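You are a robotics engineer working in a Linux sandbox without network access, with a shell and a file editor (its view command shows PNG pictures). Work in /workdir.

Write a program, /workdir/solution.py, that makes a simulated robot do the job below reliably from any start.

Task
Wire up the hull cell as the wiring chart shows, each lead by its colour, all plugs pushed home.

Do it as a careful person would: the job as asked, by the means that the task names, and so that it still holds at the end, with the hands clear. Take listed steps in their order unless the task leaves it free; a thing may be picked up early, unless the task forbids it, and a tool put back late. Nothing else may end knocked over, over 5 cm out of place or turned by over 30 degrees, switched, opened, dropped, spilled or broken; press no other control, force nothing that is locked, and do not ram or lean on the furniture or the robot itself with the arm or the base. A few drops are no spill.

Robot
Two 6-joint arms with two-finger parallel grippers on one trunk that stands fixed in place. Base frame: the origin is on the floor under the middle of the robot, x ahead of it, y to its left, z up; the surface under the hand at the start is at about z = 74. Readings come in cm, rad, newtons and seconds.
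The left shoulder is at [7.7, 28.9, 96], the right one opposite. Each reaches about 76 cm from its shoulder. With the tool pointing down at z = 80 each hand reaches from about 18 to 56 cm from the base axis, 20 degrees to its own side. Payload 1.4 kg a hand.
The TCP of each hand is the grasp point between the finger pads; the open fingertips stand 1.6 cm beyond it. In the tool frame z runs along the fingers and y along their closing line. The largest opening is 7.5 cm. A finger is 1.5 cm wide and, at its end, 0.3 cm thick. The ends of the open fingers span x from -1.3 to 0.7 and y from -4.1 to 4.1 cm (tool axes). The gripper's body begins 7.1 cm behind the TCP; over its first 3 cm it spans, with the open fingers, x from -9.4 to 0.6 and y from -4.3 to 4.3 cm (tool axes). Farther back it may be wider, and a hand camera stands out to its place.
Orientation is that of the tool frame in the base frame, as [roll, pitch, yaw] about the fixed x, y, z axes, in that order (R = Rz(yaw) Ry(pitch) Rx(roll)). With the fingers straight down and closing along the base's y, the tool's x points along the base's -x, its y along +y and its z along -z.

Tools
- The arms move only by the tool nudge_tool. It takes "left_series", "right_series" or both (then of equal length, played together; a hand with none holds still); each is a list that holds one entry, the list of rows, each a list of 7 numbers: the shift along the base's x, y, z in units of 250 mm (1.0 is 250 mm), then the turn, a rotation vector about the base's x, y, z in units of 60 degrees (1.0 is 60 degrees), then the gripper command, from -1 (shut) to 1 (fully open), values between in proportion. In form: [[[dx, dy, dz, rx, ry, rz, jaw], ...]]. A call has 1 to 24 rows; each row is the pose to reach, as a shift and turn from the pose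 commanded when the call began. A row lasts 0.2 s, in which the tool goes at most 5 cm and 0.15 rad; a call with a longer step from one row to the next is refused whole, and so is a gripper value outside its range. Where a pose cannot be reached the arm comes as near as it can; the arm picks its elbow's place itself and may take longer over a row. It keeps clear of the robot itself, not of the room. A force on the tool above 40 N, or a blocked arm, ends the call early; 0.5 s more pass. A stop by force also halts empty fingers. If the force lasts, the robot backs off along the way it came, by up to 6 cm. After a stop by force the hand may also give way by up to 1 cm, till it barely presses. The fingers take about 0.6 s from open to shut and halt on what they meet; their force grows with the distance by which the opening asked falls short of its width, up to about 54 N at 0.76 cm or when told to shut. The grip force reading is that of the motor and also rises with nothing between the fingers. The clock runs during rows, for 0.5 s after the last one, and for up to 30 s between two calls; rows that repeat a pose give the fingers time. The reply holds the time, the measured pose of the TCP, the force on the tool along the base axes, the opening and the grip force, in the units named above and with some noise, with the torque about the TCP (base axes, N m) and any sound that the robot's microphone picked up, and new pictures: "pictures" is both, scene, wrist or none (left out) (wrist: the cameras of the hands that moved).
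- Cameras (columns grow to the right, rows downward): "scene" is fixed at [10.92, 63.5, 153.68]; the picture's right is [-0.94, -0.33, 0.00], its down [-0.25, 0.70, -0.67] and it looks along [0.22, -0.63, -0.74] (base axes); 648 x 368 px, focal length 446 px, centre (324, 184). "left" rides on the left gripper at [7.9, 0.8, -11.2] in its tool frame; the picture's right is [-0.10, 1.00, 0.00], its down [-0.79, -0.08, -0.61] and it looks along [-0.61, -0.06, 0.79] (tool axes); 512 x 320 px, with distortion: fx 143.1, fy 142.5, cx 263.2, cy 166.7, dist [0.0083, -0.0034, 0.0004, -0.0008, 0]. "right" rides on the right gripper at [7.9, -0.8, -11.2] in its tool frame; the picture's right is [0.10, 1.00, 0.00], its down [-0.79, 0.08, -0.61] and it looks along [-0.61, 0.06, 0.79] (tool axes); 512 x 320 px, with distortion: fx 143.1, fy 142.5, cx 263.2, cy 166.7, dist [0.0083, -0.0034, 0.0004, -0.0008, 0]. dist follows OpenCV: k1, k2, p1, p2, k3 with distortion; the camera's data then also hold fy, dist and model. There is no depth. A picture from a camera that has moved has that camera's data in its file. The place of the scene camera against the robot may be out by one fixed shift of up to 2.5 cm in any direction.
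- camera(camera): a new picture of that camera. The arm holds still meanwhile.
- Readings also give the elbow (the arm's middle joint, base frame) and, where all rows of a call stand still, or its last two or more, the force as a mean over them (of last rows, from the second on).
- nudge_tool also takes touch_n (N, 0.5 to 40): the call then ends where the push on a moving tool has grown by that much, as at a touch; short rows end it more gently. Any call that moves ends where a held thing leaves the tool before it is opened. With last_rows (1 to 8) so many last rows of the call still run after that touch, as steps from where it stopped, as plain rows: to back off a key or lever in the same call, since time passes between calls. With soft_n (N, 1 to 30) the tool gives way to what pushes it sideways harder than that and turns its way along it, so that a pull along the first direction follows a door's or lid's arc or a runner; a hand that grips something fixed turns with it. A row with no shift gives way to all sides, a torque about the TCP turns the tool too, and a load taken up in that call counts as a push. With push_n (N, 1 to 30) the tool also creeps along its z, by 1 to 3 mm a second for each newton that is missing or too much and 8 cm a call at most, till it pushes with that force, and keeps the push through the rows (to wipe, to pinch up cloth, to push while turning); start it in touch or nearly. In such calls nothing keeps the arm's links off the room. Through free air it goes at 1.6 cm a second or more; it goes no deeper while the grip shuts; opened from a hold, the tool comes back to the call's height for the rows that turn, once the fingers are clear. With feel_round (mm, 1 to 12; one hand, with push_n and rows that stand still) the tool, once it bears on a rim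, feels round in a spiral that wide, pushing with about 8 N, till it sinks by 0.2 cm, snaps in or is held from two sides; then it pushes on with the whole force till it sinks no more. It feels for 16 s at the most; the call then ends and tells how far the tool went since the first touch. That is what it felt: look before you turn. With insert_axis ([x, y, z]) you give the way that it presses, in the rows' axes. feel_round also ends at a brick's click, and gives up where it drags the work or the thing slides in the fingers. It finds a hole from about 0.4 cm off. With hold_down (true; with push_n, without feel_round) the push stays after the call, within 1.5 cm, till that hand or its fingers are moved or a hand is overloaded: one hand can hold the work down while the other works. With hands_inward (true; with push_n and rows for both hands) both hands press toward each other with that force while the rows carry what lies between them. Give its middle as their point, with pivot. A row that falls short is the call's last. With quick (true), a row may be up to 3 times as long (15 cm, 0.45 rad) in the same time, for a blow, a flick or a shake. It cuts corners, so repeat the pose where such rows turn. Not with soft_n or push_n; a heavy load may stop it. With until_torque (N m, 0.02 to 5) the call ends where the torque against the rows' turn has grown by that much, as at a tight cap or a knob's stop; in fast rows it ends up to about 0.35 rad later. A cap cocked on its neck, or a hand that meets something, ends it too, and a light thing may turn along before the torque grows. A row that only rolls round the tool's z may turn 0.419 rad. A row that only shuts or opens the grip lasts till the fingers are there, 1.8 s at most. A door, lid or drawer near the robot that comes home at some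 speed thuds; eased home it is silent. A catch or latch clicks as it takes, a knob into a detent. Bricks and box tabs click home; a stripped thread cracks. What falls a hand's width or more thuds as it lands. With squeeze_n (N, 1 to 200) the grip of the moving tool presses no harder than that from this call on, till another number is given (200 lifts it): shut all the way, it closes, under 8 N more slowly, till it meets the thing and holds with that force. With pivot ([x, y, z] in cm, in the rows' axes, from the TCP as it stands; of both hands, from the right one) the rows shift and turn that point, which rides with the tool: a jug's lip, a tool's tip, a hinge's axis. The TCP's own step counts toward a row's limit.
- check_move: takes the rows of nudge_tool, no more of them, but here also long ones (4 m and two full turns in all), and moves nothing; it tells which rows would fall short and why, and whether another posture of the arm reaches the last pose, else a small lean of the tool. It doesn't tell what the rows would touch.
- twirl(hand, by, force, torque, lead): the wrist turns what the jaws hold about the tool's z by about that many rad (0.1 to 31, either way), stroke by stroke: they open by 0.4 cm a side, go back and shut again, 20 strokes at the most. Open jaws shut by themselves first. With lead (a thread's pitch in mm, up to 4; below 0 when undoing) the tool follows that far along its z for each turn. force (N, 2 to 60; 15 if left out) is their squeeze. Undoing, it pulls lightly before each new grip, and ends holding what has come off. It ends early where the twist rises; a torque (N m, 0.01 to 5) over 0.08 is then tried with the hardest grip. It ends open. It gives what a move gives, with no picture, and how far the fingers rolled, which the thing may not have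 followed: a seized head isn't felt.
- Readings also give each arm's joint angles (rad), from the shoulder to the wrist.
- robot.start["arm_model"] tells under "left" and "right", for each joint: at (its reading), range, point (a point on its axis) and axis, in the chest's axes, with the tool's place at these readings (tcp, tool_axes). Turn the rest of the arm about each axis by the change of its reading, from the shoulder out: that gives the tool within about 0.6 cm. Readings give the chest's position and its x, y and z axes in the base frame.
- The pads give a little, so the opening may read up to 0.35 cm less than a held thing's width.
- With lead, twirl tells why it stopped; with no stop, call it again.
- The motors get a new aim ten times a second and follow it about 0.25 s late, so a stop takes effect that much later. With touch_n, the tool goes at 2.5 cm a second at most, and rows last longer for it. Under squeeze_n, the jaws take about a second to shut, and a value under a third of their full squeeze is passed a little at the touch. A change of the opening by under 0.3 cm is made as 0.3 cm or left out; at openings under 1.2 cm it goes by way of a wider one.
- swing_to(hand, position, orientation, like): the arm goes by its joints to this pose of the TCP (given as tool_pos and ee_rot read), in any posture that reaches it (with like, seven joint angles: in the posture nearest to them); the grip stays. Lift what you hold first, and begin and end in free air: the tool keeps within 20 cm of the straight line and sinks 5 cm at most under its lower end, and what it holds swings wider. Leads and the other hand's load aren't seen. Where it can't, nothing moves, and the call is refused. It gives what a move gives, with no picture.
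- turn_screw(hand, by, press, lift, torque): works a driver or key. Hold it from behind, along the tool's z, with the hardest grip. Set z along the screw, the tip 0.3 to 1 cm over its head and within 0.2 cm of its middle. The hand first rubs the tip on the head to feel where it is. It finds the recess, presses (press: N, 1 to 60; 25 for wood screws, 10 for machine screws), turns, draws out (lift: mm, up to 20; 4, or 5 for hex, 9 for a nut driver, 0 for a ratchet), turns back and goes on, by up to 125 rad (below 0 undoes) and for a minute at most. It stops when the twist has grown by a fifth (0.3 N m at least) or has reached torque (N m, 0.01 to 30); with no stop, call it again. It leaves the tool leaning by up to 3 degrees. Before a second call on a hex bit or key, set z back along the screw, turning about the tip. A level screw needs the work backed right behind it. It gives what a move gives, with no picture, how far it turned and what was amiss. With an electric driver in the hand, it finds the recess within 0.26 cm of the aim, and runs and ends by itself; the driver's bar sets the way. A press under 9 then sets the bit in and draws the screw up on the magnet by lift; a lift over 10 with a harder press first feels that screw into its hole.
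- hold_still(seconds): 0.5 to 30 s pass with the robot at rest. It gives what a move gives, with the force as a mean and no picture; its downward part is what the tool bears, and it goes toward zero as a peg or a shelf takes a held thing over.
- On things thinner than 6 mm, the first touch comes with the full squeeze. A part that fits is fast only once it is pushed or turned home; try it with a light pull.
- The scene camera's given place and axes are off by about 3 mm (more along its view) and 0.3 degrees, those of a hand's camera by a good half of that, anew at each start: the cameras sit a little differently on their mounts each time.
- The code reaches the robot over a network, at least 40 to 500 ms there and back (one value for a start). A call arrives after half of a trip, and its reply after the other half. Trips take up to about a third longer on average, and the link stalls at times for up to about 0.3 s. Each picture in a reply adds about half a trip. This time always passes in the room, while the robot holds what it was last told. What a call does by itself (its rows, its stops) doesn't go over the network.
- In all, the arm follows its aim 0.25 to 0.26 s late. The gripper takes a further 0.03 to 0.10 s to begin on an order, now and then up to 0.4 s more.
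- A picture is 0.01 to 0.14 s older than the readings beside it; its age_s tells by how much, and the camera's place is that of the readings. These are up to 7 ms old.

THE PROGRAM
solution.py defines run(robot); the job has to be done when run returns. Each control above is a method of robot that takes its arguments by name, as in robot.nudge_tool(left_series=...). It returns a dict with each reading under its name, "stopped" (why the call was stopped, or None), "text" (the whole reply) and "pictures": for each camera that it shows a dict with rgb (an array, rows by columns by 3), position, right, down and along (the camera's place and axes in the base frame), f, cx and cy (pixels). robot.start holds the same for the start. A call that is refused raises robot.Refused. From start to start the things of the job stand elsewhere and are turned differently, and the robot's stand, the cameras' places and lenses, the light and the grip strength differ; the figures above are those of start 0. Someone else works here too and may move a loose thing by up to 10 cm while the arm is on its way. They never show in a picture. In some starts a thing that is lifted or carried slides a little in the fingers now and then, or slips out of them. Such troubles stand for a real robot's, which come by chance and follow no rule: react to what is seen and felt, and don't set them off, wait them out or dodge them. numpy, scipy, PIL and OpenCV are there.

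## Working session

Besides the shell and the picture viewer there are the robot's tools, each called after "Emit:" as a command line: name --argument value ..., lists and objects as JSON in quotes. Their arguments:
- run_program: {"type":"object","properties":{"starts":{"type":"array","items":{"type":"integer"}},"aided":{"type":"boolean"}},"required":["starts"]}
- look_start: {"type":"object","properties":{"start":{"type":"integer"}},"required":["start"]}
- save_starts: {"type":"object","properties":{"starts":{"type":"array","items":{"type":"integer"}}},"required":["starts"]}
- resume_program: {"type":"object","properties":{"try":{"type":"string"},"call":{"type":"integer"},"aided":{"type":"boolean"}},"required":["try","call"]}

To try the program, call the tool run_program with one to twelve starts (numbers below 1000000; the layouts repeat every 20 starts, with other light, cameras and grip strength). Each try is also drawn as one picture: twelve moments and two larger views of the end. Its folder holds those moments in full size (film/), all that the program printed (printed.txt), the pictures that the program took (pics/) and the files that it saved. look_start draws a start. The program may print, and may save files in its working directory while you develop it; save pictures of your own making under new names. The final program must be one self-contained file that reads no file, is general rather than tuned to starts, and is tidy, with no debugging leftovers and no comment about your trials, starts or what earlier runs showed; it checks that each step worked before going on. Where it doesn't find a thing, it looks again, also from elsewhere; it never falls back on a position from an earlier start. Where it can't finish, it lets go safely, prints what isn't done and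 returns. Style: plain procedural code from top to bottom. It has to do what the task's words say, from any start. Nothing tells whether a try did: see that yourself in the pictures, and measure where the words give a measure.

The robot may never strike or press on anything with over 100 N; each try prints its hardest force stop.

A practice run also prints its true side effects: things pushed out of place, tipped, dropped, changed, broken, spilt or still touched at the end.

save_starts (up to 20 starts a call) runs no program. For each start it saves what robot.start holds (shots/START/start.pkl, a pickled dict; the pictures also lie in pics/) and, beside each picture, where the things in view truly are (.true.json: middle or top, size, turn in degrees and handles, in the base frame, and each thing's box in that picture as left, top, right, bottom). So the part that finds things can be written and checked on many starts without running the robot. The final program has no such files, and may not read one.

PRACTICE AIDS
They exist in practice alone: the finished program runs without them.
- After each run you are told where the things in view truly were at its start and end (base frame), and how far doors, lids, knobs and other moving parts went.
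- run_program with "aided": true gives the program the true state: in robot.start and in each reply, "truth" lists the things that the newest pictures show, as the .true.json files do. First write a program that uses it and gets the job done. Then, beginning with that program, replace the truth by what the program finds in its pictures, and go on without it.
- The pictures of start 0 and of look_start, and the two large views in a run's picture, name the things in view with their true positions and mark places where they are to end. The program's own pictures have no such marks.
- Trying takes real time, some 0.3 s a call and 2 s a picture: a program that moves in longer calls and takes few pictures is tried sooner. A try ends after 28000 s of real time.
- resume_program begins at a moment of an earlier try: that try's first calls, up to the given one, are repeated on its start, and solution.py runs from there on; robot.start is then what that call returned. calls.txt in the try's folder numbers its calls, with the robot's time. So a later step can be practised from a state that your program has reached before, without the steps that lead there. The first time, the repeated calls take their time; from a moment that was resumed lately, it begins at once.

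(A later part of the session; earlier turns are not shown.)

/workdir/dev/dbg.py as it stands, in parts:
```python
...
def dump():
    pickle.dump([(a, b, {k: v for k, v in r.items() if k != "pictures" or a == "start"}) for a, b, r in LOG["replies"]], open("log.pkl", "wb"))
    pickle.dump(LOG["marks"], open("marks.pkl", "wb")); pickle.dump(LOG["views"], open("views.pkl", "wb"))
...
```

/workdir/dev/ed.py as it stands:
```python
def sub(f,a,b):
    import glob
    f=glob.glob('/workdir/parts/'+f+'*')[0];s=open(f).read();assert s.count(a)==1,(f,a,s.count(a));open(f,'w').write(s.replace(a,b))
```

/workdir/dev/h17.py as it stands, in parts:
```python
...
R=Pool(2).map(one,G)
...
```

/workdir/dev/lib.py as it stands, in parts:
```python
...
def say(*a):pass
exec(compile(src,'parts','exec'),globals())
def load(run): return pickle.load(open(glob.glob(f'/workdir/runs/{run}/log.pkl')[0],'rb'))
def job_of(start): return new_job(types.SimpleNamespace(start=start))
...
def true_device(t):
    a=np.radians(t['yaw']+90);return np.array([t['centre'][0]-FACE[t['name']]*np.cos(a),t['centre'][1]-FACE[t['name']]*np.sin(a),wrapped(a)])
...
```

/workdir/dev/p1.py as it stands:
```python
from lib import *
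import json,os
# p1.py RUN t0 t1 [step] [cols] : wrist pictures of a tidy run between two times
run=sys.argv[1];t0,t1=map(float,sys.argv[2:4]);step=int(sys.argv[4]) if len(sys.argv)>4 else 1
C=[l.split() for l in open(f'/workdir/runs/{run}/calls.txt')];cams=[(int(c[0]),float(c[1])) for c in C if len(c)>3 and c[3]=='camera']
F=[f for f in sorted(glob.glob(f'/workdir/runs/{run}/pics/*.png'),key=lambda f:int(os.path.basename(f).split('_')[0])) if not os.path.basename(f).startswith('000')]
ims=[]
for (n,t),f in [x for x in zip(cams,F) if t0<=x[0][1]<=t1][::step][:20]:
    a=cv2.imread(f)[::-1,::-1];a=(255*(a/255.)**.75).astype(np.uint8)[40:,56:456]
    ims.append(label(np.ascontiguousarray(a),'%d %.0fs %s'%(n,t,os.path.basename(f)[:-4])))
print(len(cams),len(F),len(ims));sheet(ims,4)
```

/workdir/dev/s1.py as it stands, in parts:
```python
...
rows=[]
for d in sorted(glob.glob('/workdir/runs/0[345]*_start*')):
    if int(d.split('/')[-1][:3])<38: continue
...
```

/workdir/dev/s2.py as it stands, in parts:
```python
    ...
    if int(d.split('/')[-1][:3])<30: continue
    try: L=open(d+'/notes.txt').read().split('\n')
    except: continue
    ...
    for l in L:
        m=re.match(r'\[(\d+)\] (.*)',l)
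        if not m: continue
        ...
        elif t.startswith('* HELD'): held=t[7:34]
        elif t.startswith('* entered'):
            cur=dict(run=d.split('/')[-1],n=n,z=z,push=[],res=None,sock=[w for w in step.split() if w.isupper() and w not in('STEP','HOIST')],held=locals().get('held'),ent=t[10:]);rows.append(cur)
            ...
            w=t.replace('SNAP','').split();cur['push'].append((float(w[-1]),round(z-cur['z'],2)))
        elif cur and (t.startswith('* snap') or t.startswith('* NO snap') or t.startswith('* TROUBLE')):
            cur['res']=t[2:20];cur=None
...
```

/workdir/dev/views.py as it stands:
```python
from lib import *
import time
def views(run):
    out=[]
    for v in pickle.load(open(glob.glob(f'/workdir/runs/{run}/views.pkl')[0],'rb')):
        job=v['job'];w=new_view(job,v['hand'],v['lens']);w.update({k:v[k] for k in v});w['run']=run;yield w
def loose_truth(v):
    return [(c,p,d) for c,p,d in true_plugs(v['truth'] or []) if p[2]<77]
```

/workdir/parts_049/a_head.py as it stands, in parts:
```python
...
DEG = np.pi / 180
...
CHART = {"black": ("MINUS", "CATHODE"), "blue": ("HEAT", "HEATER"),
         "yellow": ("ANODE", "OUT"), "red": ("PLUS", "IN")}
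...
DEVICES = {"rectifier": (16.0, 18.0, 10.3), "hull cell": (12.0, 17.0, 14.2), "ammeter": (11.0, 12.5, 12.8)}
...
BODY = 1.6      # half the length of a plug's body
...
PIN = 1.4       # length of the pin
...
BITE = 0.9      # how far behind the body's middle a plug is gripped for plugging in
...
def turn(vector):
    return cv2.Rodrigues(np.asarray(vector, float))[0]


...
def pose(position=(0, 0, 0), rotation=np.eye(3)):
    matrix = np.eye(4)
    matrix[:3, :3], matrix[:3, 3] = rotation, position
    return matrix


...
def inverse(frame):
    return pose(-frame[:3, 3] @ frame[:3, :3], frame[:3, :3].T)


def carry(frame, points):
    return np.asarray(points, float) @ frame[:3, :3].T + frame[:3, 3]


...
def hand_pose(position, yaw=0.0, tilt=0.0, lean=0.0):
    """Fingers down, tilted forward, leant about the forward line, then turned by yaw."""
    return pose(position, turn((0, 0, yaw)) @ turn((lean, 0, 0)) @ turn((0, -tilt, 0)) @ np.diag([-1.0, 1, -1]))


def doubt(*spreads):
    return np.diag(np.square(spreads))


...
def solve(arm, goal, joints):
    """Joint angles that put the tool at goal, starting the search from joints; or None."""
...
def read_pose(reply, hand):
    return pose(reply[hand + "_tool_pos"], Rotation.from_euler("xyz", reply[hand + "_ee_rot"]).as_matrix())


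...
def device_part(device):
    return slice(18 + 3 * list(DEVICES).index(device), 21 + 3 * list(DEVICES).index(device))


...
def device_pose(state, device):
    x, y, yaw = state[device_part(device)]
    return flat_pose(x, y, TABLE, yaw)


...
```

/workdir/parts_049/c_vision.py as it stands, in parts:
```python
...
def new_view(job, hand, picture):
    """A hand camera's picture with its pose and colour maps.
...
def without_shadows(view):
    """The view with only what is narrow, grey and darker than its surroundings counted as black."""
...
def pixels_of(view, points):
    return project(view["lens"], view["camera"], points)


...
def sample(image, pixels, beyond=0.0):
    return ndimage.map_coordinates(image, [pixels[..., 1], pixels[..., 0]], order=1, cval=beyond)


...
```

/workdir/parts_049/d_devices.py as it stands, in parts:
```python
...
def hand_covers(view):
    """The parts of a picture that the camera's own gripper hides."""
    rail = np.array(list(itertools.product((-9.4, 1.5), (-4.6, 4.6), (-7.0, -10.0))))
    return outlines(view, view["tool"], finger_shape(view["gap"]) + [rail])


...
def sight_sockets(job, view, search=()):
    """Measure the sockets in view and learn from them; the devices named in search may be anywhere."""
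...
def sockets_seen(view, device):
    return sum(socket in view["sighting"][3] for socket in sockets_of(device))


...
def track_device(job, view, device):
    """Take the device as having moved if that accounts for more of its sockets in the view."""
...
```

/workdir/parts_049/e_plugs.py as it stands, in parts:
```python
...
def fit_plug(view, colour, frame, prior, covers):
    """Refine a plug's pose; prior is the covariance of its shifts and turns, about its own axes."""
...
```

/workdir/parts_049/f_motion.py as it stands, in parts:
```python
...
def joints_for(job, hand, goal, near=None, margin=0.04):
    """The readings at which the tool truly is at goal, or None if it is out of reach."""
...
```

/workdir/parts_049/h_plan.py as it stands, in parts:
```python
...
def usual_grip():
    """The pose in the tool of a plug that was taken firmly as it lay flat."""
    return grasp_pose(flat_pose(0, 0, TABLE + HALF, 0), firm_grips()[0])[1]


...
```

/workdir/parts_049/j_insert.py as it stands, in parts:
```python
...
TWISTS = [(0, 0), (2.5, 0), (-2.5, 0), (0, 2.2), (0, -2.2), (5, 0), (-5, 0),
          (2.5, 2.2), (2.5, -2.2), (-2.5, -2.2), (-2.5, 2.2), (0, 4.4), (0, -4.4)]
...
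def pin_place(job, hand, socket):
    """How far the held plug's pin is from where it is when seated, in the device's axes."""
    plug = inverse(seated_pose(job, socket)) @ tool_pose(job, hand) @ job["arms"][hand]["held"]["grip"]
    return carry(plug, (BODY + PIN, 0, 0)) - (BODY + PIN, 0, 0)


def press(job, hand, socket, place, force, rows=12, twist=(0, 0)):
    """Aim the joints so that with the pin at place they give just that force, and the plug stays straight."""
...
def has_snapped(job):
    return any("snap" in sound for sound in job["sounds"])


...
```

View /workdir/tmp/a.png

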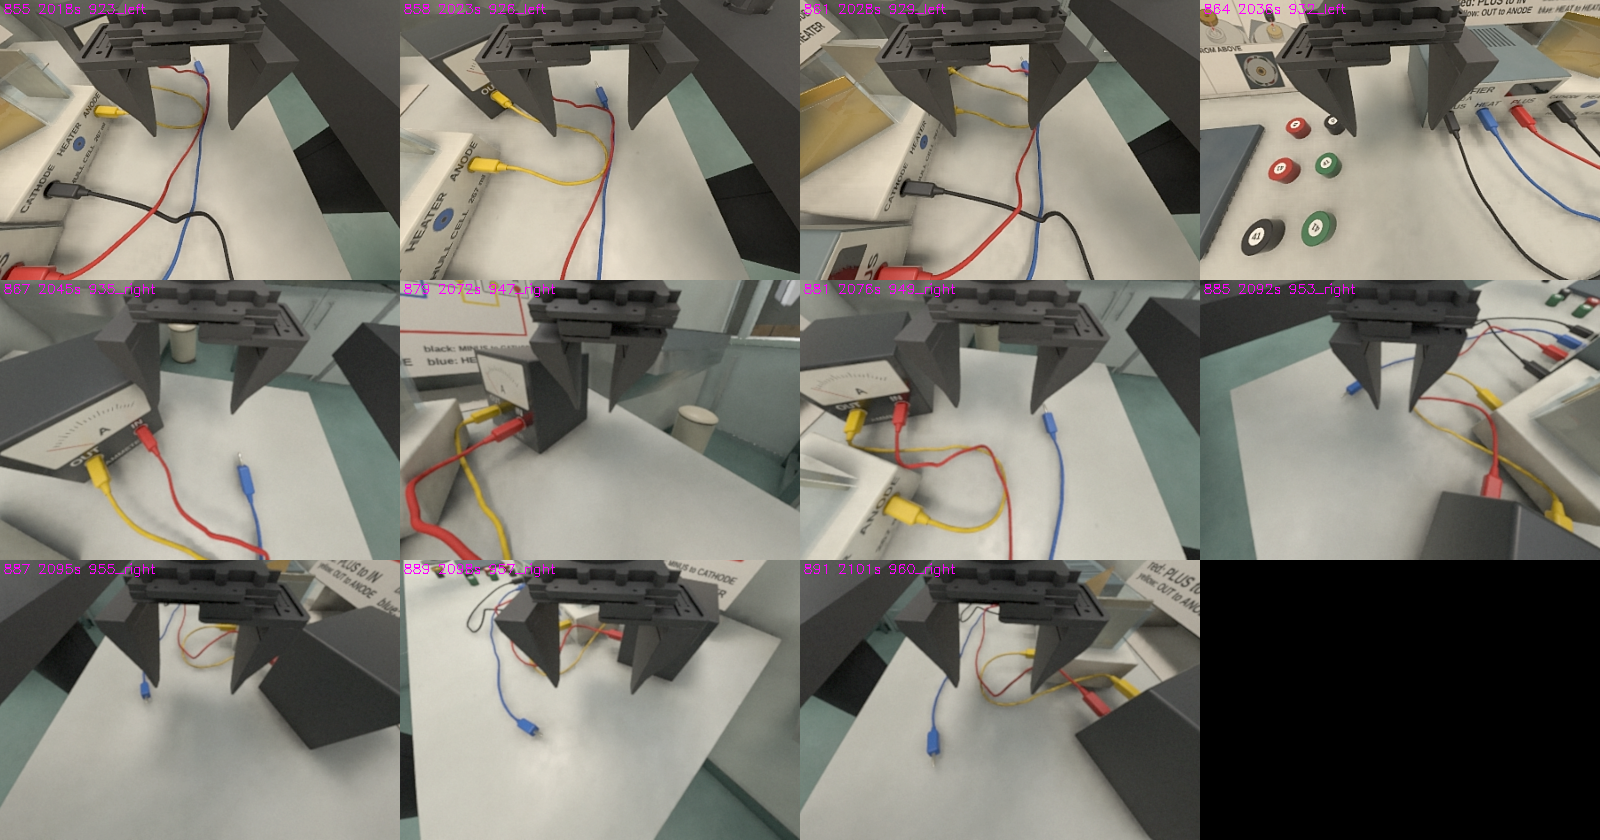

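```bash
cd /workdir && sed -n 712,760p runs/049_start112/calls.txt | awk '{printf "%s:%s:%s  ", $1,$2,substr($4,1,3)}'; echo; PYTHONPATH=dev:$PYTHONPATH python dev/p1.py 049_start112 1650 1800 1
```

```text
712:1649.9:cam  713:1654.8:nud  714:1654.9:cam  715:1659.2:nud  716:1659.3:cam  717:1663.9:nud  718:1669.4:nud  719:1673.6:nud  720:1675.0:hol  721:1675.2:cam  722:1678.1:nud  723:1679.3:nud  724:1680.8:hol  725:1680.9:cam  726:1685.3:nud  727:1688.9:nud  728:1692.5:nud  729:1697.0:nud  730:1700.0:nud  731:1701.2:nud  732:1702.8:nud  733:1705.9:nud  734:1707.3:nud  735:1708.3:nud  736:1708.4:cam  737:1710.7:nud  738:1716.0:nud  739:1717.2:nud  740:1721.7:nud  741:1723.1:nud  742:1724.7:nud  743:1724.8:cam  744:1729.9:nud  745:1730.0:cam  746:1734.9:nud  747:1739.1:nud  748:1739.2:cam  749:1743.6:nud  750:1747.4:nud  751:1747.5:cam  752:1751.5:nud  753:1755.2:nud  754:1755.3:cam  755:1759.3:nud  756:1764.0:nud  757:1764.1:cam  758:1766.8:nud  759:1766.9:cam  760:1771.5:nud  
172 172 17
```

View /workdir/tmp/a.png

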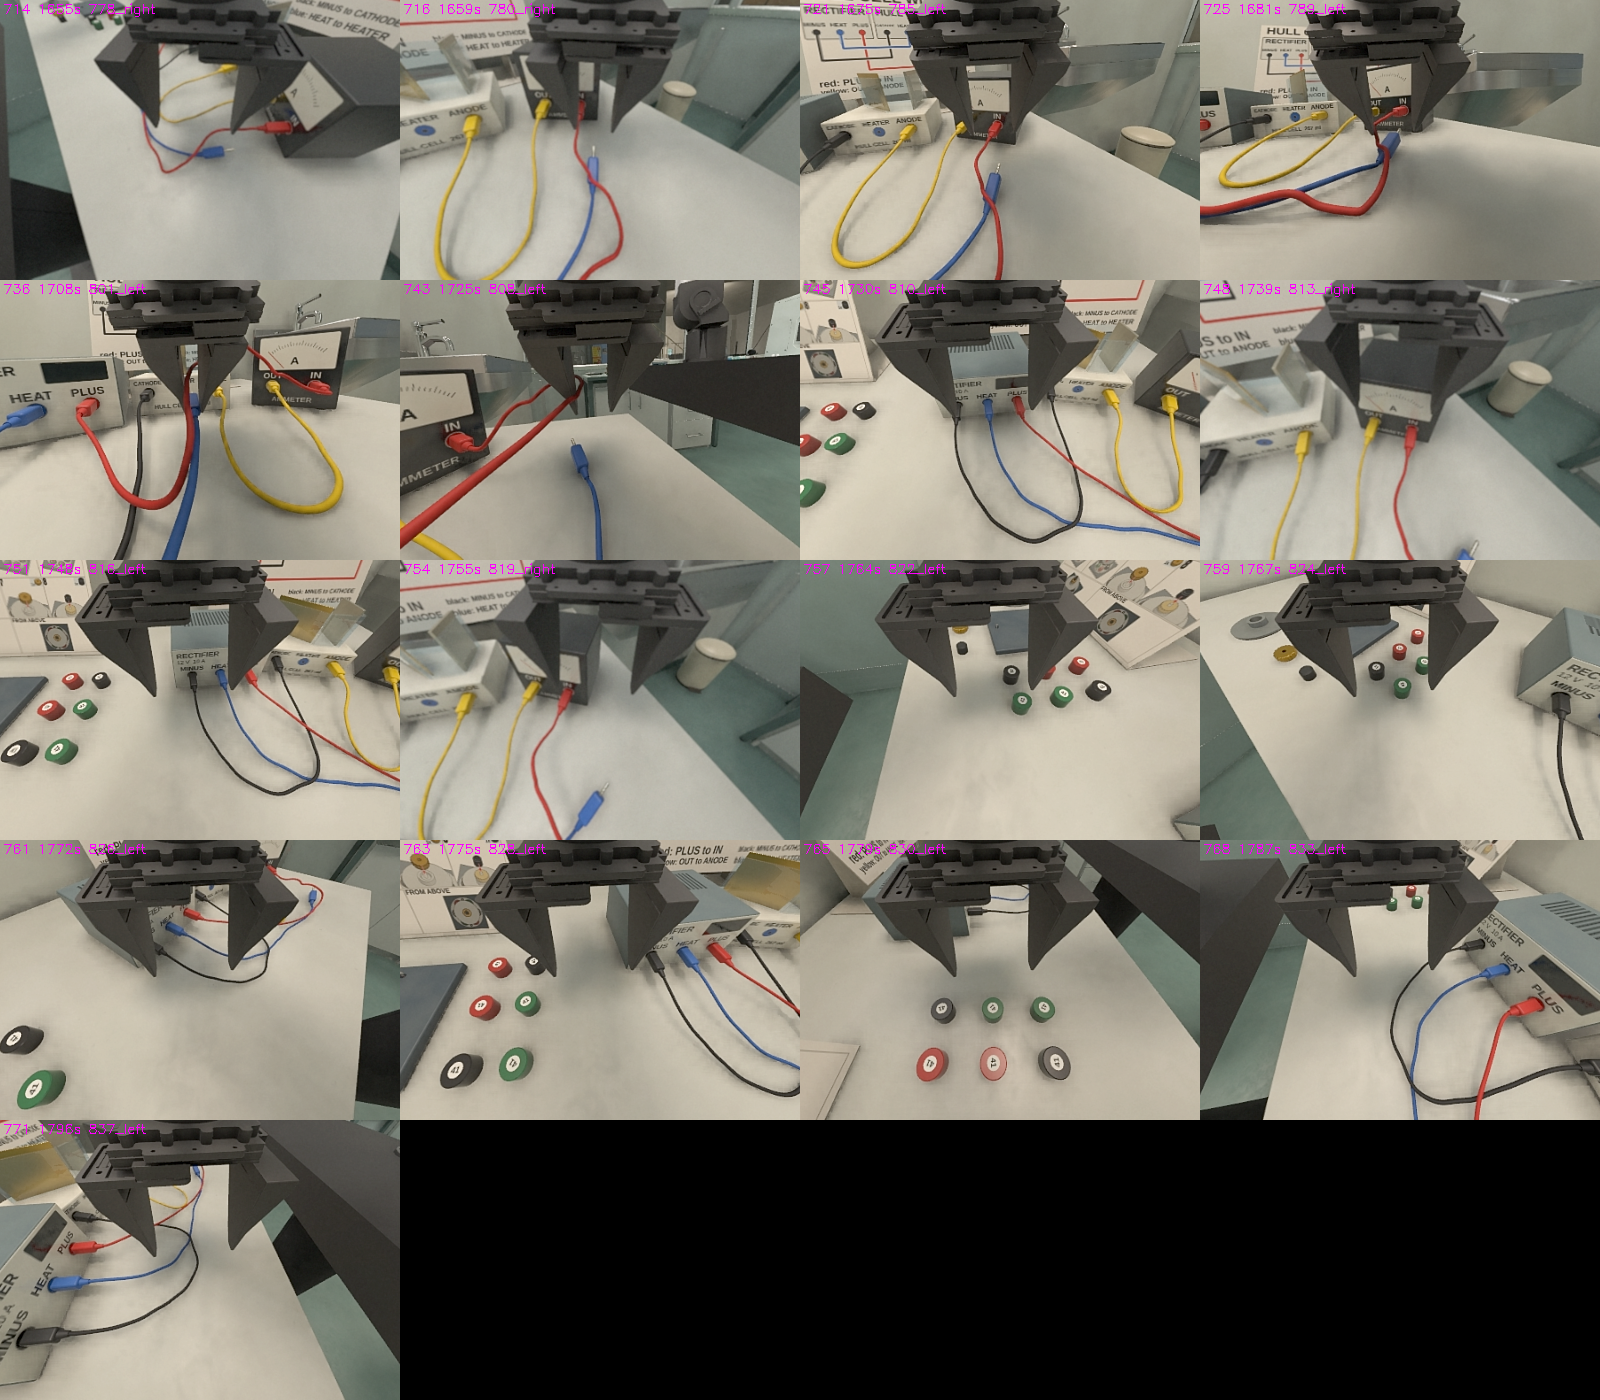

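```bash
cd /workdir && cat dev/lib.py | head -30; cat > dev/s3.py <<'EOF'
from lib import *
import re,collections,pickle
rows=[];G=usual_grip()
for d in sorted(glob.glob('/workdir/runs/0[345]*_start*')):
    if int(d.split('/')[-1][:3])<35: continue
    try: L=open(d+'/notes.txt').read().split('\n');R=pickle.load(open(d+'/log.pkl','rb'))
    except: continue
    if not L[0].startswith('[0]') and not L[0].startswith('[1]'): continue
    cur=None
    def tip(n,h): return carry(read_pose(R[n][2],h)@G,(BODY+PIN,0,0))
    for l in L:
        m=re.match(r'\[(\d+)\] (.*)',l)
        if not m: continue
        n=int(m[1]);t=m[2]
        k=re.match(r'\s+([lr]) \d+ t ',t)
        if k: h='left' if k[1]=='l' else 'right'
        elif t.startswith('* entered'):
            cur=dict(run=d.split('/')[-1],n=n,z=tip(n,h)[2],push=[],res=None);rows.append(cur)
        elif cur and t.startswith('* push '):
            w=t.replace('SNAP','').split();cur['push'].append((float(w[-1]),tip(n,h)[2]-cur['z']))
        elif cur and (t.startswith('* snap') or t.startswith('* NO snap') or t.startswith('* TROUBLE')):
            cur['res']=t[2:20];cur=None
print(len(rows))
for r in rows:
    if r['push'] and (min(p[1] for p in r['push'])<-0.3 or not (r['res'] or '').startswith('snap T')): print(r['run'],r['n'],r['res'],' '.join('%.1f/%.2f'%p for p in r['push']))
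EOF
PYTHONPATH=dev:$PYTHONPATH python dev/s3.py | cut -c1-260; cat dev/h1.py dev/h17.py
```

```text
import glob,pickle,sys,types,numpy as np,cv2
np.set_printoptions(precision=2,suppress=True,linewidth=200)
src=''.join(open(f).read() for f in sorted(glob.glob('/workdir/parts/[a-y]_*.py')))
def note(*a):pass
def say(*a):pass
exec(compile(src,'parts','exec'),globals())
def load(run): return pickle.load(open(glob.glob(f'/workdir/runs/{run}/log.pkl')[0],'rb'))
def job_of(start): return new_job(types.SimpleNamespace(start=start))
def shot(i): return pickle.load(open(f'/workdir/shots/{i}/start.pkl','rb'))
def draw(view,polys,pts=(),box=None,s=5,size=50,gamma=.8):
    P=np.vstack(polys) if len(polys) else None
    if box is None:c=P.mean(0).astype(int);box=(c[0]-size,c[1]-size*3//4,c[0]+size,c[1]+size*3//4)
    x0,y0,x1,y1=box
    a=cv2.copyMakeBorder(view['lens']['rgb'][...,::-1].copy(),200,200,200,200,0)[y0+200:y1+200,x0+200:x1+200]
    a=cv2.resize((255*(a/255.)**gamma).astype(np.uint8),None,fx=s,fy=s,interpolation=cv2.INTER_CUBIC)
    for p in polys:cv2.polylines(a,[np.round(((p-[x0,y0]+.5)*s-.5)*8).astype(np.int32)],True,(0,255,0),1,cv2.LINE_AA,3)
    for p in pts:cv2.circle(a,tuple(np.round((p-[x0,y0]+.5)*s-.5).astype(int).tolist()),1,(255,0,255),-1)
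    return np.ascontiguousarray(a[::-1,::-1])
def label(a,t):cv2.putText(a,t,(3,13),0,.45,(255,0,255),1);return a
def sheet(ims,cols,f='/workdir/tmp/a.png'):
    ims=list(ims)
    while len(ims)%cols:ims.append(ims[0]*0)
    cv2.imwrite(f,np.vstack([np.hstack(ims[i:i+cols]) for i in range(0,len(ims),cols)]))
from kin import things
FACE={'rectifier':8,'hull cell':6,'ammeter':5.5}
def true_device(t):
    a=np.radians(t['yaw']+90);return np.array([t['centre'][0]-FACE[t['name']]*np.cos(a),t['centre'][1]-FACE[t['name']]*np.sin(a),wrapped(a)])
def true_plugs(T):
    out=[]
    for t in T:
482
035_start17 124 snap True 1.3/-0.20 1.4/-0.16 1.4/-0.19 1.4/-0.32 1.9/-0.10
035_start19 187 snap True 1.2/-0.12 1.3/-0.22 1.3/-0.21 1.3/-0.25 1.3/-0.18 1.3/-0.20 1.3/-0.21 1.8/-0.31
042_start23 491 NO snap True 0.7/-2.32 0.8/-2.50 5.3/-0.25
042_start25 399 snap True 0.8/-0.15 0.9/-0.11 1.0/-0.11 1.0/-0.11 1.1/-0.09 1.3/-0.22 1.4/-0.29 1.4/-0.52 2.2/-0.50
042_start29 160 snap True 0.6/-0.09 1.0/-0.35 1.3/-0.40 1.3/-0.46 1.2/-0.68 1.2/-0.63 1.7/-0.61
042_start30 138 snap True 0.9/-0.36 1.1/-0.28 1.2/-0.26 1.3/-0.43 1.9/-0.17
042_start30 171 snap True 0.8/-0.31 0.9/-0.27 1.3/-0.20
042_start30 210 snap True 1.1/-0.38 1.6/-0.29
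042_start30 326 snap True 0.9/-0.31 1.1/-0.26 1.6/-0.18
042_start35 99 snap True 0.8/-0.36 1.0/-0.33 1.1/-0.35 1.6/-0.39
042_start35 232 snap True 1.0/-0.26 1.2/-0.23 1.3/-0.20 1.4/-0.34 1.8/-0.10
043_start26 154 snap True 1.1/-0.32 1.2/-0.31 1.3/-0.28 1.3/-0.42 1.2/-0.27 1.3/-0.33 1.7/-0.34
043_start28 272 NO snap True 0.8/-0.61 1.1/-0.79 1.5/-0.85 2.5/0.15
043_start42 258 snap True 1.2/-0.23 1.4/-0.21 1.5/-0.23 1.6/-0.34 2.0/-0.30
043_start42 324 snap True 1.0/-0.22 1.1/-0.32 1.2/-0.27 1.6/-0.31
046_start103 205 snap True 0.8/-0.05 0.8/-0.02 1.1/-0.02 1.0/-0.06 1.2/-0.02 1.3/-0.15 1.3/-0.21 1.3/-0.46 1.7/-0.41 1.6/-0.61 1.7/-0.62 1.7/-0.65 1.8/-0.62 1.7/-0.64 2.0/-0.70 2.6/-0.57
046_start223 194 snap True 0.8/-0.08 0.9/-0.02 1.0/-0.04 1.0/-0.02 1.1/0.01 1.2/-0.06 1.2/-0.17 1.3/-0.38 2.0/-0.29
048_start202 276 snap True 1.0/-0.22 1.2/-0.22 1.3/-0.24 1.4/-0.33 1.5/-0.34 1.9/-0.37
048_start222 152 snap True 1.1/-0.28 1.2/-0.27 1.3/-0.27 1.3/-0.44 1.7/-0.28
048_start303 167 snap True 1.3/-0.11 1.4/-0.07 1.8/-0.02 1.7/-0.15 1.6/-0.17 1.8/-0.17 1.8/-0.22 1.8/-0.36 2.0/0.00 2.1/-0.24 2.1/-0.26 2.2/-0.19 2.2/-0.13
050_start218 290 snap True 1.3/-0.36 1.8/-0.31
050_start219 166 snap True 1.1/-0.12 1.2/-0.20 1.3/-0.21 1.4/-0.23 1.2/-0.15 1.2/-0.22 1.2/-0.27 1.3/-0.41 1.4/-0.03 1.5/-0.19 1.5/-0.18 2.0/-0.01
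050_start238 213 snap True 0.9/-0.33 1.5/-0.29
050_start238 394 NO snap True 0.5/-0.08
from views import *
# collect held-plug views with truth
out=[]
for d in sorted(glob.glob('/workdir/runs/04[2368]_*')+glob.glob('/workdir/runs/03[25]_*')):
    run=d.split('/')[-1]
    try: V=pickle.load(open(d+'/views.pkl','rb'))
    except Exception: continue
    last=None
    for v in V:
        held=v['job']['arms'][v['hand']]['held']
        if not held or held.get('tail') or not v['truth'] or not 1.0<v['gap']<1.5: last=None; continue
        fr=v['tool']@held['grip']
        T=[t for t in v['truth'] if t['name']==held['colour']+' plug' and np.linalg.norm(t['centre']-fr[:3,3])<3]
        if not T: continue
        t=T[0]; first=last is None; last=held['grip'] if first else last
        out.append(dict({k:v[k] for k in ('hand','lens','tool','camera','gap','n')},run=run,held=held,t=t,first=first,taken=last,mount=v['job']['arms'][v['hand']]['mount']))
pickle.dump(out,open('/workdir/tmp/held.pkl','wb'));print(len(out),sum(o['first'] for o in out))
from views import *
import lib
# replay see_held through each hold, as the program would
H=[o for o in pickle.load(open('/workdir/tmp/held.pkl','rb')) if o['run'][:3] in ('043','048')]
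G=[]
for o in H:
    if o['first'] or not G: G.append([])
    G[-1].append(o)
def one(g):
    held=dict(g[0]['held']);out=[]
    for o in g:
        lib.tool_pose=lambda j,h:o['tool']
        view=new_view({'arms':{o['hand']:{'gap':o['gap'],'mount':o['mount']}}},o['hand'],o['lens'])
        try: see_held({'arms':{o['hand']:{'held':held}}},view)
        except Trouble as t: out.append((o['run'],o['n'],held['colour'],np.nan,np.nan));break
        fr=view['tool']@held['grip'];tr=90-o['t']['tilt']
        out.append((o['run'],o['n'],held['colour'],nose_down(fr)/DEG-tr,carry(fr,(3,0,0))[2]-o['t']['centre'][2]+3*np.sin(tr*DEG)))
    return out[-1]
from multiprocessing import Pool
R=Pool(2).map(one,G)
E=np.array([r[3:] for r in R]);print(len(R),np.nanpercentile(E,[1,5,50,95,99],axis=0).T)
for r in R:
    if not (abs(r[3])<5 and abs(r[4]-.05)<.3): print(r)
```

```bash
cd /workdir && sed -i "s#04\[2368\]_\*')#04[2368]_*')+glob.glob('/workdir/runs/050_*')#" dev/h1.py && PYTHONPATH=dev:$PYTHONPATH python dev/h1.py && cat runs/049_start112/pics/140_left.json | head -30 | tr -d '\n ' ; echo; cat > dev/h18.py <<'EOF'
from views import *
import lib,json
# how much of the lead's colour lies where a gross pitch would put the plug
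H=[o for o in pickle.load(open('/workdir/tmp/held.pkl','rb'))]
base=H[0]
for o in H:
    if o['hand']=='left': base=o;break
for n in (87,92,140,144,149):
    j=json.load(open(f'/workdir/runs/049_start112/pics/{n:03d}_left.json'))
    lens=dict(base['lens']);lens.update({k:j[k] for k in ('f','fy','cx','cy','dist') if k in j});lens['rgb']=cv2.imread(f'/workdir/runs/049_start112/pics/{n:03d}_left.png')[...,::-1]
    tool=hand_pose((45,0,80),0,46*DEG)
    H.append(dict(base,lens=lens,tool=tool,gap=1.27,run='049_112',n=n,held={'colour':'blue','grip':usual_grip()},t={'tilt':96 if n<100 else 136}))
def one(o):
    lib.tool_pose=lambda j,h:o['tool']
    view=new_view({'arms':{o['hand']:{'gap':o['gap'],'mount':o['mount']}}},o['hand'],o['lens'])
    c=o['held']['colour'];fr=view['tool']@usual_grip()
    res=[]
    for pitch in (0,-20,-35,-50,25,45):
        f=fr@pose((-BITE,0,0))@pose((0,0,0),turn((0,pitch*DEG,0)))@pose((BITE,0,0))
        pts=carry(f,[(x,y,0.6) for x in (0.8,1.1,1.4) for y in (-.25,0,.25)])
        res.append(sample(view['tone'][c],pixels_of(view,pts)).mean())
    true=90-o['t']['tilt']+np.arccos(-view['tool'][2,2])/DEG-46
    return o['run'],o['n'],c,true,res
from multiprocessing import Pool
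R=Pool(2).map(one,H)
pickle.dump(R,open('/workdir/tmp/r.pkl','wb'))
for c in CHART:
    A=np.array([r[4] for r in R if r[2]==c and abs(r[3])<8]);print(c,len(A),np.percentile(A,[1,50,99,100],axis=0).T.round(2).tolist())
for r in R:
    if abs(r[3])>=14 or r[0]=='049_112':print(r[:3],round(r[3]),np.round(r[4],2))
EOF
PYTHONPATH=dev:$PYTHONPATH python dev/h18.py
```

```text
1423 582
{"position":[26.86,-5.25,81.36],"right":[0.0099,0.9977,0.0672],"down":[0.1253,-0.0678,0.9898],"along":[0.992,-0.0014,-0.1256],"f":143.1,"cx":263.2,"cy":166.7,"fy":142.5,"dist":[0.0083,-0.0034,0.0004,-0.0008,0],"model":"radial","age_s":0.052}
black 316 [[0.0, 0.75, 1.0, 1.0], [0.0, 0.71, 1.0, 1.0], [0.0, 0.84, 1.0, 1.0], [0.0, 0.78, 1.0, 1.0], [1.0, 1.0, 1.0, 1.0], [0.97, 1.0, 1.0, 1.0]]
blue 324 [[0.0, 0.17, 0.96, 1.0], [0.0, 0.36, 0.99, 1.0], [0.0, 0.59, 0.99, 1.0], [0.0, 0.58, 0.99, 1.0], [0.46, 1.0, 1.0, 1.0], [0.59, 1.0, 1.0, 1.0]]
yellow 373 [[0.0, 0.3, 0.94, 0.99], [0.0, 0.22, 0.99, 1.0], [0.0, 0.53, 1.0, 1.0], [0.0, 0.51, 1.0, 1.0], [0.34, 0.98, 1.0, 1.0], [0.49, 1.0, 1.0, 1.0]]
red 367 [[0.0, 0.43, 1.0, 1.0], [0.0, 0.15, 1.0, 1.0], [0.0, 0.56, 0.99, 1.0], [0.0, 0.54, 0.99, 1.0], [0.6, 1.0, 1.0, 1.0], [0.79, 1.0, 1.0, 1.0]]
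('032_start12', 54, 'blue') -19 [0.16 0.11 0.   0.   0.42 0.67]
('032_start12', 57, 'blue') -19 [0.01 0.   0.   0.16 0.99 1.  ]
('032_start12', 89, 'blue') -19 [0.   0.28 0.86 0.91 0.9  0.97]
('032_start12', 92, 'blue') -20 [0.03 0.   0.01 0.37 1.   1.  ]
('042_start25', 338, 'yellow') 17 [0.63 0.28 0.   0.   1.   0.54]
('042_start25', 342, 'yellow') 18 [0.06 0.82 0.96 0.98 1.   0.54]
('042_start25', 375, 'yellow') 18 [0.99 0.15 0.   0.   1.   0.6 ]
('042_start25', 378, 'yellow') 18 [0.36 0.09 0.2  0.29 1.   0.97]
('042_start25', 383, 'yellow') 18 [0.03 0.73 0.99 0.99 1.   0.56]
('043_start28', 254, 'black') -19 [1.   1.   0.99 0.6  1.   0.94]
('043_start28', 257, 'black') -19 [1.   0.98 0.59 0.33 1.   1.  ]
('043_start28', 262, 'black') -18 [1.   1.   0.99 0.99 1.   0.9 ]
('046_start103', 180, 'black') 15 [0.   0.   0.   0.33 1.   1.  ]
('046_start103', 183, 'black') 15 [0.22 0.   0.   0.   1.   1.  ]
('050_start238', 375, 'black') -16 [0.87 1.   0.97 0.59 1.   1.  ]
('050_start238', 379, 'black') -16 [0.95 0.41 0.69 0.87 1.   1.  ]
('050_start238', 401, 'black') -17 [0.85 0.95 0.99 0.75 1.   1.  ]
('050_start238', 404, 'black') -17 [0.78 0.   0.01 0.03 1.   1.  ]
('049_112', 87, 'blue') -6 [0.76 0.88 0.58 0.24 0.89 0.99]
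('049_112', 92, 'blue') -6 [0.   0.05 0.71 0.82 0.98 1.  ]
('049_112', 140, 'blue') -46 [1.   0.93 0.89 0.63 1.   0.93]
('049_112', 144, 'blue') -46 [1.   0.91 0.81 0.55 1.   0.94]
('049_112', 149, 'blue') -46 [1.   0.97 0.94 0.81 1.   0.97]
```

```bash
cd /workdir && python - <<'EOF'
s=open('dev/h18.py').read()
s=s[:s.index("    res=[]")]+'''    def best(ps):
        out=[(0,0)]
        prior = doubt(0.1, 0.01 if c=='black' else 0.06, 0.2, 0.02, 0.015, 0.01)
        for pitch,lift in itertools.product(ps,(0,-.35,.35)):
            f=fr@pose((-BITE,0,lift))@pose((0,0,0),turn((0,pitch*DEG,0)))@pose((BITE,0,0))
            fit=fit_plug(view,c,f,prior,[])
            if fit: out.append((fit['share'],fit['edges']))
        return max(out)
    res=best((0,8,-8))+best((-30,-40,-50))
    true=90-o['t']['tilt']+np.arccos(-view['tool'][2,2])/DEG-46
    return o['run'],o['n'],c,true,res
from multiprocessing import Pool
H=[o for o in H if o['run'][:3] in ('043','048','050','049')]
R=Pool(2).map(one,H)
pickle.dump(R,open('/workdir/tmp/r.pkl','wb'))
for c in CHART:
    A=np.array([r[4] for r in R if r[2]==c and abs(r[3])<8]);print(c,len(A),np.percentile(A,[0,1,50,99,100],axis=0).T.round(2).tolist())
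for r in R:
    if abs(r[3])>=14 or r[0]=='049_112':print(r[:3],round(r[3]),np.round(r[4],2))
'''
open('dev/h19.py','w').write(s)
EOF
time PYTHONPATH=dev:$PYTHONPATH python dev/h19.py
```

```text
black 154 [[0.19, 0.21, 0.39, 0.58, 0.6], [11.0, 13.0, 24.0, 35.94, 37.0], [0.07, 0.08, 0.18, 0.33, 0.36], [6.0, 7.53, 16.5, 30.0, 34.0]]
blue 152 [[0.35, 0.39, 0.74, 0.92, 0.93], [20.0, 22.53, 44.0, 55.0, 56.0], [0.19, 0.22, 0.44, 0.63, 0.67], [18.0, 20.0, 41.0, 58.0, 59.0]]
yellow 192 [[0.44, 0.47, 0.82, 0.93, 0.97], [26.0, 27.91, 49.0, 56.18, 64.0], [0.32, 0.33, 0.47, 0.66, 0.69], [27.0, 28.0, 42.0, 61.09, 63.0]]
red 196 [[0.47, 0.56, 0.82, 0.93, 0.97], [27.0, 34.95, 50.0, 56.05, 57.0], [0.32, 0.33, 0.45, 0.68, 0.74], [27.0, 28.95, 41.0, 61.0, 63.0]]
('043_start28', 254, 'black') -19 [ 0.17 11.    0.25 25.  ]
('043_start28', 257, 'black') -19 [ 0.24 16.    0.26 23.  ]
('043_start28', 262, 'black') -18 [ 0.14  9.    0.15 15.  ]
('050_start238', 375, 'black') -16 [ 0.45 32.    0.31 27.  ]
('050_start238', 379, 'black') -16 [ 0.41 29.    0.36 32.  ]
('050_start238', 401, 'black') -17 [ 0.53 37.    0.3  26.  ]
('050_start238', 404, 'black') -17 [ 0.34 23.    0.33 29.  ]
('049_112', 87, 'blue') -6 [ 0.69 44.    0.62 59.  ]
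('049_112', 92, 'blue') -6 [ 0.62 33.    0.48 42.  ]
('049_112', 140, 'blue') -46 [ 0.5  33.    0.66 63.  ]
('049_112', 144, 'blue') -46 [ 0.57 33.    0.76 72.  ]
('049_112', 149, 'blue') -46 [ 0.47 32.    0.67 68.  ]
real	3m17.729s
user	6m25.951s
sys	0m1.083s
```

```bash
cd /workdir && python - <<'EOF'
import pickle,numpy as np
R=pickle.load(open('tmp/r.pkl','rb'))
D=sorted([(r[4][2]-r[4][0],r[4][3]/max(r[4][1],1),r[:4]) for r in R if abs(r[3])<14],key=lambda x:-x[0])
for d in D[:12]:print(np.round(d[:2],2),d[2])
print([ (round(r[4][2]-r[4][0],2),round(r[4][3]/r[4][1],2)) for r in R if abs(r[3])>=14])
EOF
```

```text
[0.21 2.19] ('043_start28', 596, 'red', np.float64(-0.33346150831484067))
[0.09 1.66] ('048_start202', 315, 'red', np.float64(-1.716708021396478))
[0.06 2.09] ('048_start202', 143, 'black', np.float64(-0.1052994983685096))
[0.03 1.6 ] ('048_start283', 82, 'black', np.float64(-1.0314917618373016))
[0.01 1.33] ('043_start45', 168, 'black', np.float64(0.43014701017654033))
[0.  1.4] ('043_start42', 358, 'red', np.float64(-2.8528117506345083))
[-0.    1.54] ('050_start112', 103, 'blue', np.float64(-1.7883139678001))
[-0.    1.29] ('048_start283', 436, 'red', np.float64(0.29010515755651767))
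[-0.    1.42] ('050_start232', 63, 'blue', np.float64(-2.837356398789481))
[-0.    1.47] ('048_start303', 81, 'black', np.float64(0.22933629998780702))
[-0.    1.62] ('043_start57', 144, 'black', np.float64(-1.038801405337594))
[-0.01  1.43] ('043_start40', 89, 'black', np.float64(-2.11286323076893))
[(np.float64(0.08), 2.27), (np.float64(0.03), 1.44), (np.float64(0.01), 1.67), (np.float64(-0.14), 0.84), (np.float64(-0.05), 1.1), (np.float64(-0.23), 0.7), (np.float64(-0.01), 1.26), (np.float64(0.16), 1.91), (np.float64(0.19), 2.18), (np.float64(0.2), 2.12)]
```

```bash
cd /workdir && cat > solution.py <<'EOF'
def run(robot):
    r = robot.camera(camera="right")
    for t in r["truth"]:
        if t["name"] in ("ammeter", "red plug", "yellow plug"): print({k: v for k, v in t.items() if k in ("name", "centre", "yaw", "tilt")})
EOF
```

```text
(no output)
```

Emit:
resume_program --try "049_start112" --call 754 --aided true

```text
start 112: the program ran to its end; ended at 1756 s after 1 calls; force stops 0; side effects: none; picture: runs/058_start112/film.png
truly, at the start (base frame, cm): red lead middle [22.9, 1.3, 74.3]; red plug middle [23.8, 29.0, 74.7], turned 62.0 degrees; red plug middle [21.8, -26.3, 74.7], turned 96.0 degrees; yellow lead middle [30.9, -4.6, 74.3]; yellow plug middle [29.3, 15.0, 74.7], turned 128.0 degrees; yellow plug middle [32.8, -24.3, 74.7], turned 105.0 degrees; black lead middle [42.0, 1.5, 74.4]; black plug middle [47.3, 24.6, 74.7], turned -38.0 degrees; black plug middle [38.1, -21.9, 74.7], turned 75.0 degrees; blue lead middle [45.7, 8.1, 74.3]; blue plug middle [46.6, 30.8, 74.7], turned 35.0 degrees; blue plug middle [45.5, -14.7, 74.7], turned 42.0 degrees; ammeter middle [56.5, -25.6, 80.4], turned -122.0 degrees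; rectifier middle [59.0, 16.6, 79.1], turned -86.0 degrees; hull cell middle [56.5, -4.3, 81.1], turned -88.0 degrees; green specimen middle [38.5, 41.0, 75.2], turned 58.0 degrees
truly, at the end (base frame, cm): red lead middle [37.0, -6.8, 76.8]; red plug middle [45.4, -21.5, 78.2], turned 52.0 degrees; yellow lead middle [40.7, -7.7, 76.2]; yellow plug middle [51.2, -7.3, 78.2], turned 32.0 degrees; yellow plug middle [49.3, -16.9, 78.2], turned -146.0 degrees; black lead middle [39.5, 10.9, 76.0]; black plug middle [53.4, 3.5, 78.2], turned 115.0 degrees; blue lead middle [35.3, 1.8, 75.1]; blue plug middle [32.1, -20.0, 75.4], turned 96.0 degrees; ammeter middle [52.7, -23.5, 80.4], turned -129.0 degrees; green specimen middle [38.5, 41.0, 75.2], turned 58.0 degrees; hull cell middle [59.5, -3.4, 81.1], turned -101.0 degrees; green specimen middle [45.5, 41.0, 75.2], turned -53.0 degrees; black specimen middle [52.5, 41.0, 75.2], turned 21.0 degrees; wiring chart middle [78.7, -4.8, 91.8], turned -90.0 degrees
{'name': 'red plug', 'centre': [45.4, -21.5, 78.2], 'yaw': 52.0, 'tilt': 90}
{'name': 'yellow plug', 'centre': [51.2, -7.3, 78.2], 'yaw': 32.0, 'tilt': 90}
{'name': 'yellow plug', 'centre': [49.3, -16.9, 78.2], 'yaw': -146.0, 'tilt': 90}
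{'name': 'ammeter', 'centre': [52.7, -23.5, 80.4], 'yaw': -129.0, 'tilt': 0}
```

```bash
cd /workdir && cp sol_049.py solution.py; sed -n 148,200p parts/j_insert.py; grep -n "def check_plugs" -A24 parts/k_run.py; grep -n "def track_device" -A16 parts/d_devices.py; cat dev/ed.py dev/views.py
```

```text
def draw_out(job, hand, socket, face):
    """Work the pin out of the socket without dragging the device along. Whether it is out."""
    place = pin_place(job, hand, socket)
    for force, twist in itertools.product(((-6, 0, 1.5), (-10, 0, -3)), TWISTS):
        if place[0] < face - 0.3:
            return True
        place = press(job, hand, socket, place - (0.3, 0, 0), force, 7, twist)
        say("pull", twist, force, place[0] - face)
    return False


def plug_in(job, hand, socket):
    """Carry the held plug to the socket, push it home and let go of it."""
    for _ in range(2):
        line_up(job, hand, socket)
        job["sounds"] = []
        face, entered = find_hole(job, hand, socket)
        if entered:
            push_home(job, hand, socket, face)
        say("snap" if has_snapped(job) else "NO snap", entered)
        place = press(job, hand, socket, pin_place(job, hand, socket) - (0.3, 0, 0), (0, 0, 0), 6)
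        slid = max(place[0] - face - PIN - 0.2, 0)
        say("slid", place[0] - face)
        loosen_device(job, SOCKETS[socket][0], 0.1 + slid, (0.7 + 5 * slid + 2 * (not has_snapped(job))) * DEG)
        if has_snapped(job) or not draw_out(job, hand, socket, face):
            job["plugged"].add(socket)
            job["wedged"] |= set() if has_snapped(job) else {socket}
            job["arms"][hand]["held"] = None
            set_fingers(job, hand, 3.0)
            slide(job, hand, shifted(tool_pose(job, hand), seated_pose(job, socket)[:3, :3] @ (-3, 0, 5)))
            return
    raise Trouble("the plug won't go in")


53:def check_plugs(job):
54-    """Look at the plugs in their sockets, and strike out those that are seen not to be there."""
55-    unseen, empty = set(job["plugged"]), []
56-    body = np.array(list(itertools.product((-1.3, -0.7, -0.1), (-0.3, 0.3), [0])))
57-    for (ahead, side), device in itertools.product(((-7, 0), (-9, 7), (-9, -7)), DEVICES):
58-        if unseen & set(sockets_of(device)):
59-            frame = device_pose(job["state"], device) @ pose((ahead, side, 14))
60-            view = look_from(job, hand_for(job, frame[1, 3]), hand_pose(frame[:3, 3], heading(frame), 5 * DEG))
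61-            if view:
62-                view = without_shadows(dict(view, covers=hand_covers(view)))
63-                for socket in sorted(unseen):
64-                    points = carry(seated_pose(job, socket), body)
65-                    tone = sample(view["tone"][SOCKETS[socket][1]], pixels_of(view, points)).mean()
66-                    note("check", socket, tone, in_sight(job, view, points, 32).all())
67-                    if tone > 0.6 and in_sight(job, view, points, 40).all():
68-                        unseen.remove(socket)
69-                    empty += [socket] * bool(tone < 0.4 and in_sight(job, view, points, 28).all())
70-    job["plugged"] -= {socket for socket in unseen if empty.count(socket) > 1}
71-    say("checked", unseen, empty)
72-
73-
74-def take_stock(job):
75-    """Find all plugs. The leads that lie nearest to the devices are to come first,
76-    so that cords are drawn over one another as little as may be."""
77-    find_edges(job)
179:def track_device(job, view, device):
180-    """Take the device as having moved if that accounts for more of its sockets in the view."""
181-    for shift, swing, search in ((0.7, 5 * DEG, []), (6, 20 * DEG, [device])):
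182-        if sockets_seen(view, device) < len(sockets_of(device)):
183-            trial, again = dict(job, arms={hand: dict(arm) for hand, arm in job["arms"].items()}), dict(view)
184-            loosen_device(trial, device, shift, swing)
185-            sight_sockets(trial, again, search)
186-            if sockets_seen(again, device) > max(sockets_seen(view, device), 1):
187-                say("moved", device, shift, (trial["state"] - job["state"])[device_part(device)])
188-                job["state"], job["covariance"] = trial["state"], trial["covariance"]
189-                job["arms"][view["hand"]]["slack"] = trial["arms"][view["hand"]]["slack"]
190-                view.update(again)
191-
192-
193-def is_known(job, device):
194-    """Whether the way that the device faces is known well enough for plugging."""
195-    return np.sqrt(np.diag(job["covariance"])[device_part(device)][2]) < 1.0 * DEG
def sub(f,a,b):
    import glob
    f=glob.glob('/workdir/parts/'+f+'*')[0];s=open(f).read();assert s.count(a)==1,(f,a,s.count(a));open(f,'w').write(s.replace(a,b))
from lib import *
import time
def views(run):
    out=[]
    for v in pickle.load(open(glob.glob(f'/workdir/runs/{run}/views.pkl')[0],'rb')):
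        job=v['job'];w=new_view(job,v['hand'],v['lens']);w.update({k:v[k] for k in v});w['run']=run;yield w
def loose_truth(v):
    return [(c,p,d) for c,p,d in true_plugs(v['truth'] or []) if p[2]<77]
```

```bash
cd /workdir && cat > dev/c1.py <<'EOF'
from views import *
import json,copy
V=list(views('050_start112'));job=V[-1]['job'];job['plugged']=set(job['plugged'])-{'HEATER'}
start=load('050_start112')[0][2];fresh=job_of(start)
print(job['state'][18:].reshape(3,3))
for n,h,dev in ((813,'right','ammeter'),(819,'right','ammeter'),(935,'right','ammeter'),(810,'left','hull cell'),(816,'left','rectifier')):
    J=copy.deepcopy(job)
    j=json.load(open(f'/workdir/runs/049_start112/pics/{n:03d}_{h}.json'));j['rgb']=cv2.imread(f'/workdir/runs/049_start112/pics/{n:03d}_{h}.png')[...,::-1]
    cam=pose(j['position'],Rotation.from_matrix(np.array([j['right'],j['down'],j['along']]).T).as_matrix())
    arm=J['arms'][h];tool=cam@inverse(fresh['arms'][h]['mount'])
    q=solve(arm,tool,joints_for(J,h,tool,margin=-1));arm.update(joints=q,lash=np.zeros(6),slack=np.zeros(6),gap=7.5,held=None)
    view=new_view(J,h,j);sight_sockets(J,view);a=sockets_seen(view,dev)
    track_device(J,view,dev);print(n,dev,a,sockets_seen(view,dev),J['state'][device_part(dev)]/(1,1,DEG))
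print(true_device({'name':'ammeter','centre':[52.7,-23.5],'yaw':-129})/(1,1,DEG),true_device({'name':'hull cell','centre':[59.5,-3.4],'yaw':-101})/(1,1,DEG))
EOF
PYTHONPATH=dev:$PYTHONPATH python dev/c1.py
```

```text
[[ 50.65  15.92   0.06]
 [ 50.02  -4.65   0.03]
 [ 51.17 -22.84  -0.54]]
813 ammeter 0 2 [ 47.78 -20.   -38.7 ]
819 ammeter 0 2 [ 47.79 -20.09 -39.5 ]
935 ammeter 0 2 [ 47.68 -20.01 -39.5 ]
810 hull cell 0 0 [50.02 -4.65  1.48]
816 rectifier 2 2 [50.65 15.91  3.52]
[ 48.43 -20.04 -39.  ] [ 53.61  -2.26 -11.  ]
```

```bash
cd /workdir && cat > dev/e74.py <<'EOF'
from ed import sub
sub('k_','''            if view:
                view = without_shadows(dict(view, covers=hand_covers(view)))
''','''            if view:
                track_device(job, view, device)
                view = without_shadows(dict(view, covers=hand_covers(view)))
''')
sub('j_','''    Bearing down as well keeps a light device from sliding.
    """
    rounds = [((0, 0), (17, 21, 24))] + [(twist, (24,)) for twist in TWISTS[1:]]
    rounds += [(twist, (28,)) for twist in TWISTS[:5]]
    place = pin_place(job, hand, socket)
''','''    Bearing down as well keeps a light device from sliding. If the hand sinks, the plug is turning in the fingers.
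    """
    rounds = [((0, 0), (17, 21, 24))] + [(twist, (24,)) for twist in TWISTS[1:]]
    rounds += [(twist, (28,)) for twist in TWISTS[:5]]
    entry = place = pin_place(job, hand, socket)
''')
sub('j_','''            depth = press(job, hand, socket, (depth + 0.2, *place[1:]), (force, 0, -10), 6, twist)[0]
            say("push", twist, force, depth - face, "SNAP" * has_snapped(job))
            if not 0.55 < depth - face < 2.4 or has_snapped(job):
''','''            depth, _, height = press(job, hand, socket, (depth + 0.2, *place[1:]), (force, 0, -10), 6, twist)
            say("push", twist, force, "SUNK" * bool(height < entry[2] - 0.55), depth - face, "SNAP" * has_snapped(job))
            if not 0.55 < depth - face < 2.4 or height < entry[2] - 0.55 or has_snapped(job):
''')
EOF
PYTHONPATH=dev:$PYTHONPATH python dev/e74.py; cat > dev/c2.py <<'EOF'
from views import *
import re,copy
def one(d):
    run=d.split('/')[-1];out=[]
    ns={int(m) for m in re.findall(r'\[(\d+)\] check ',open(d+'/notes.txt').read())}
    for v in views(run):
        if v['n'] not in ns: continue
        J=v['job'];dev=min(DEVICES,key=lambda k:np.linalg.norm((device_pose(J['state'],k)[:3,3]-v['tool'][:3,3])[:2]))
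        if 'sighting' not in v: sight_sockets(J,v)
        s0=J['state'][device_part(dev)].copy();a=sockets_seen(v,dev)
        track_device(J,v,dev)
        out.append((run,v['n'],dev,a,sockets_seen(v,dev),((J['state'][device_part(dev)]-s0)/(1,1,DEG)).round(2)))
    return out
from multiprocessing import Pool
R=sum(Pool(2).map(one,sorted(glob.glob('/workdir/runs/048_*')+glob.glob('/workdir/runs/050_*')+glob.glob('/workdir/runs/043_*'))),[])
print(len(R))
for r in R:
    if r[3]!=r[4]:print(r)
EOF
time PYTHONPATH=dev:$PYTHONPATH python dev/c2.py
```

```text
114
('043_start28', 689, 'ammeter', 1, 2, array([-0.02, -0.06,  1.95]))
('043_start43', 459, 'ammeter', 1, 2, array([ 0.29,  0.01, -0.66]))
real	0m29.697s
user	0m50.879s
sys	0m2.299s
```

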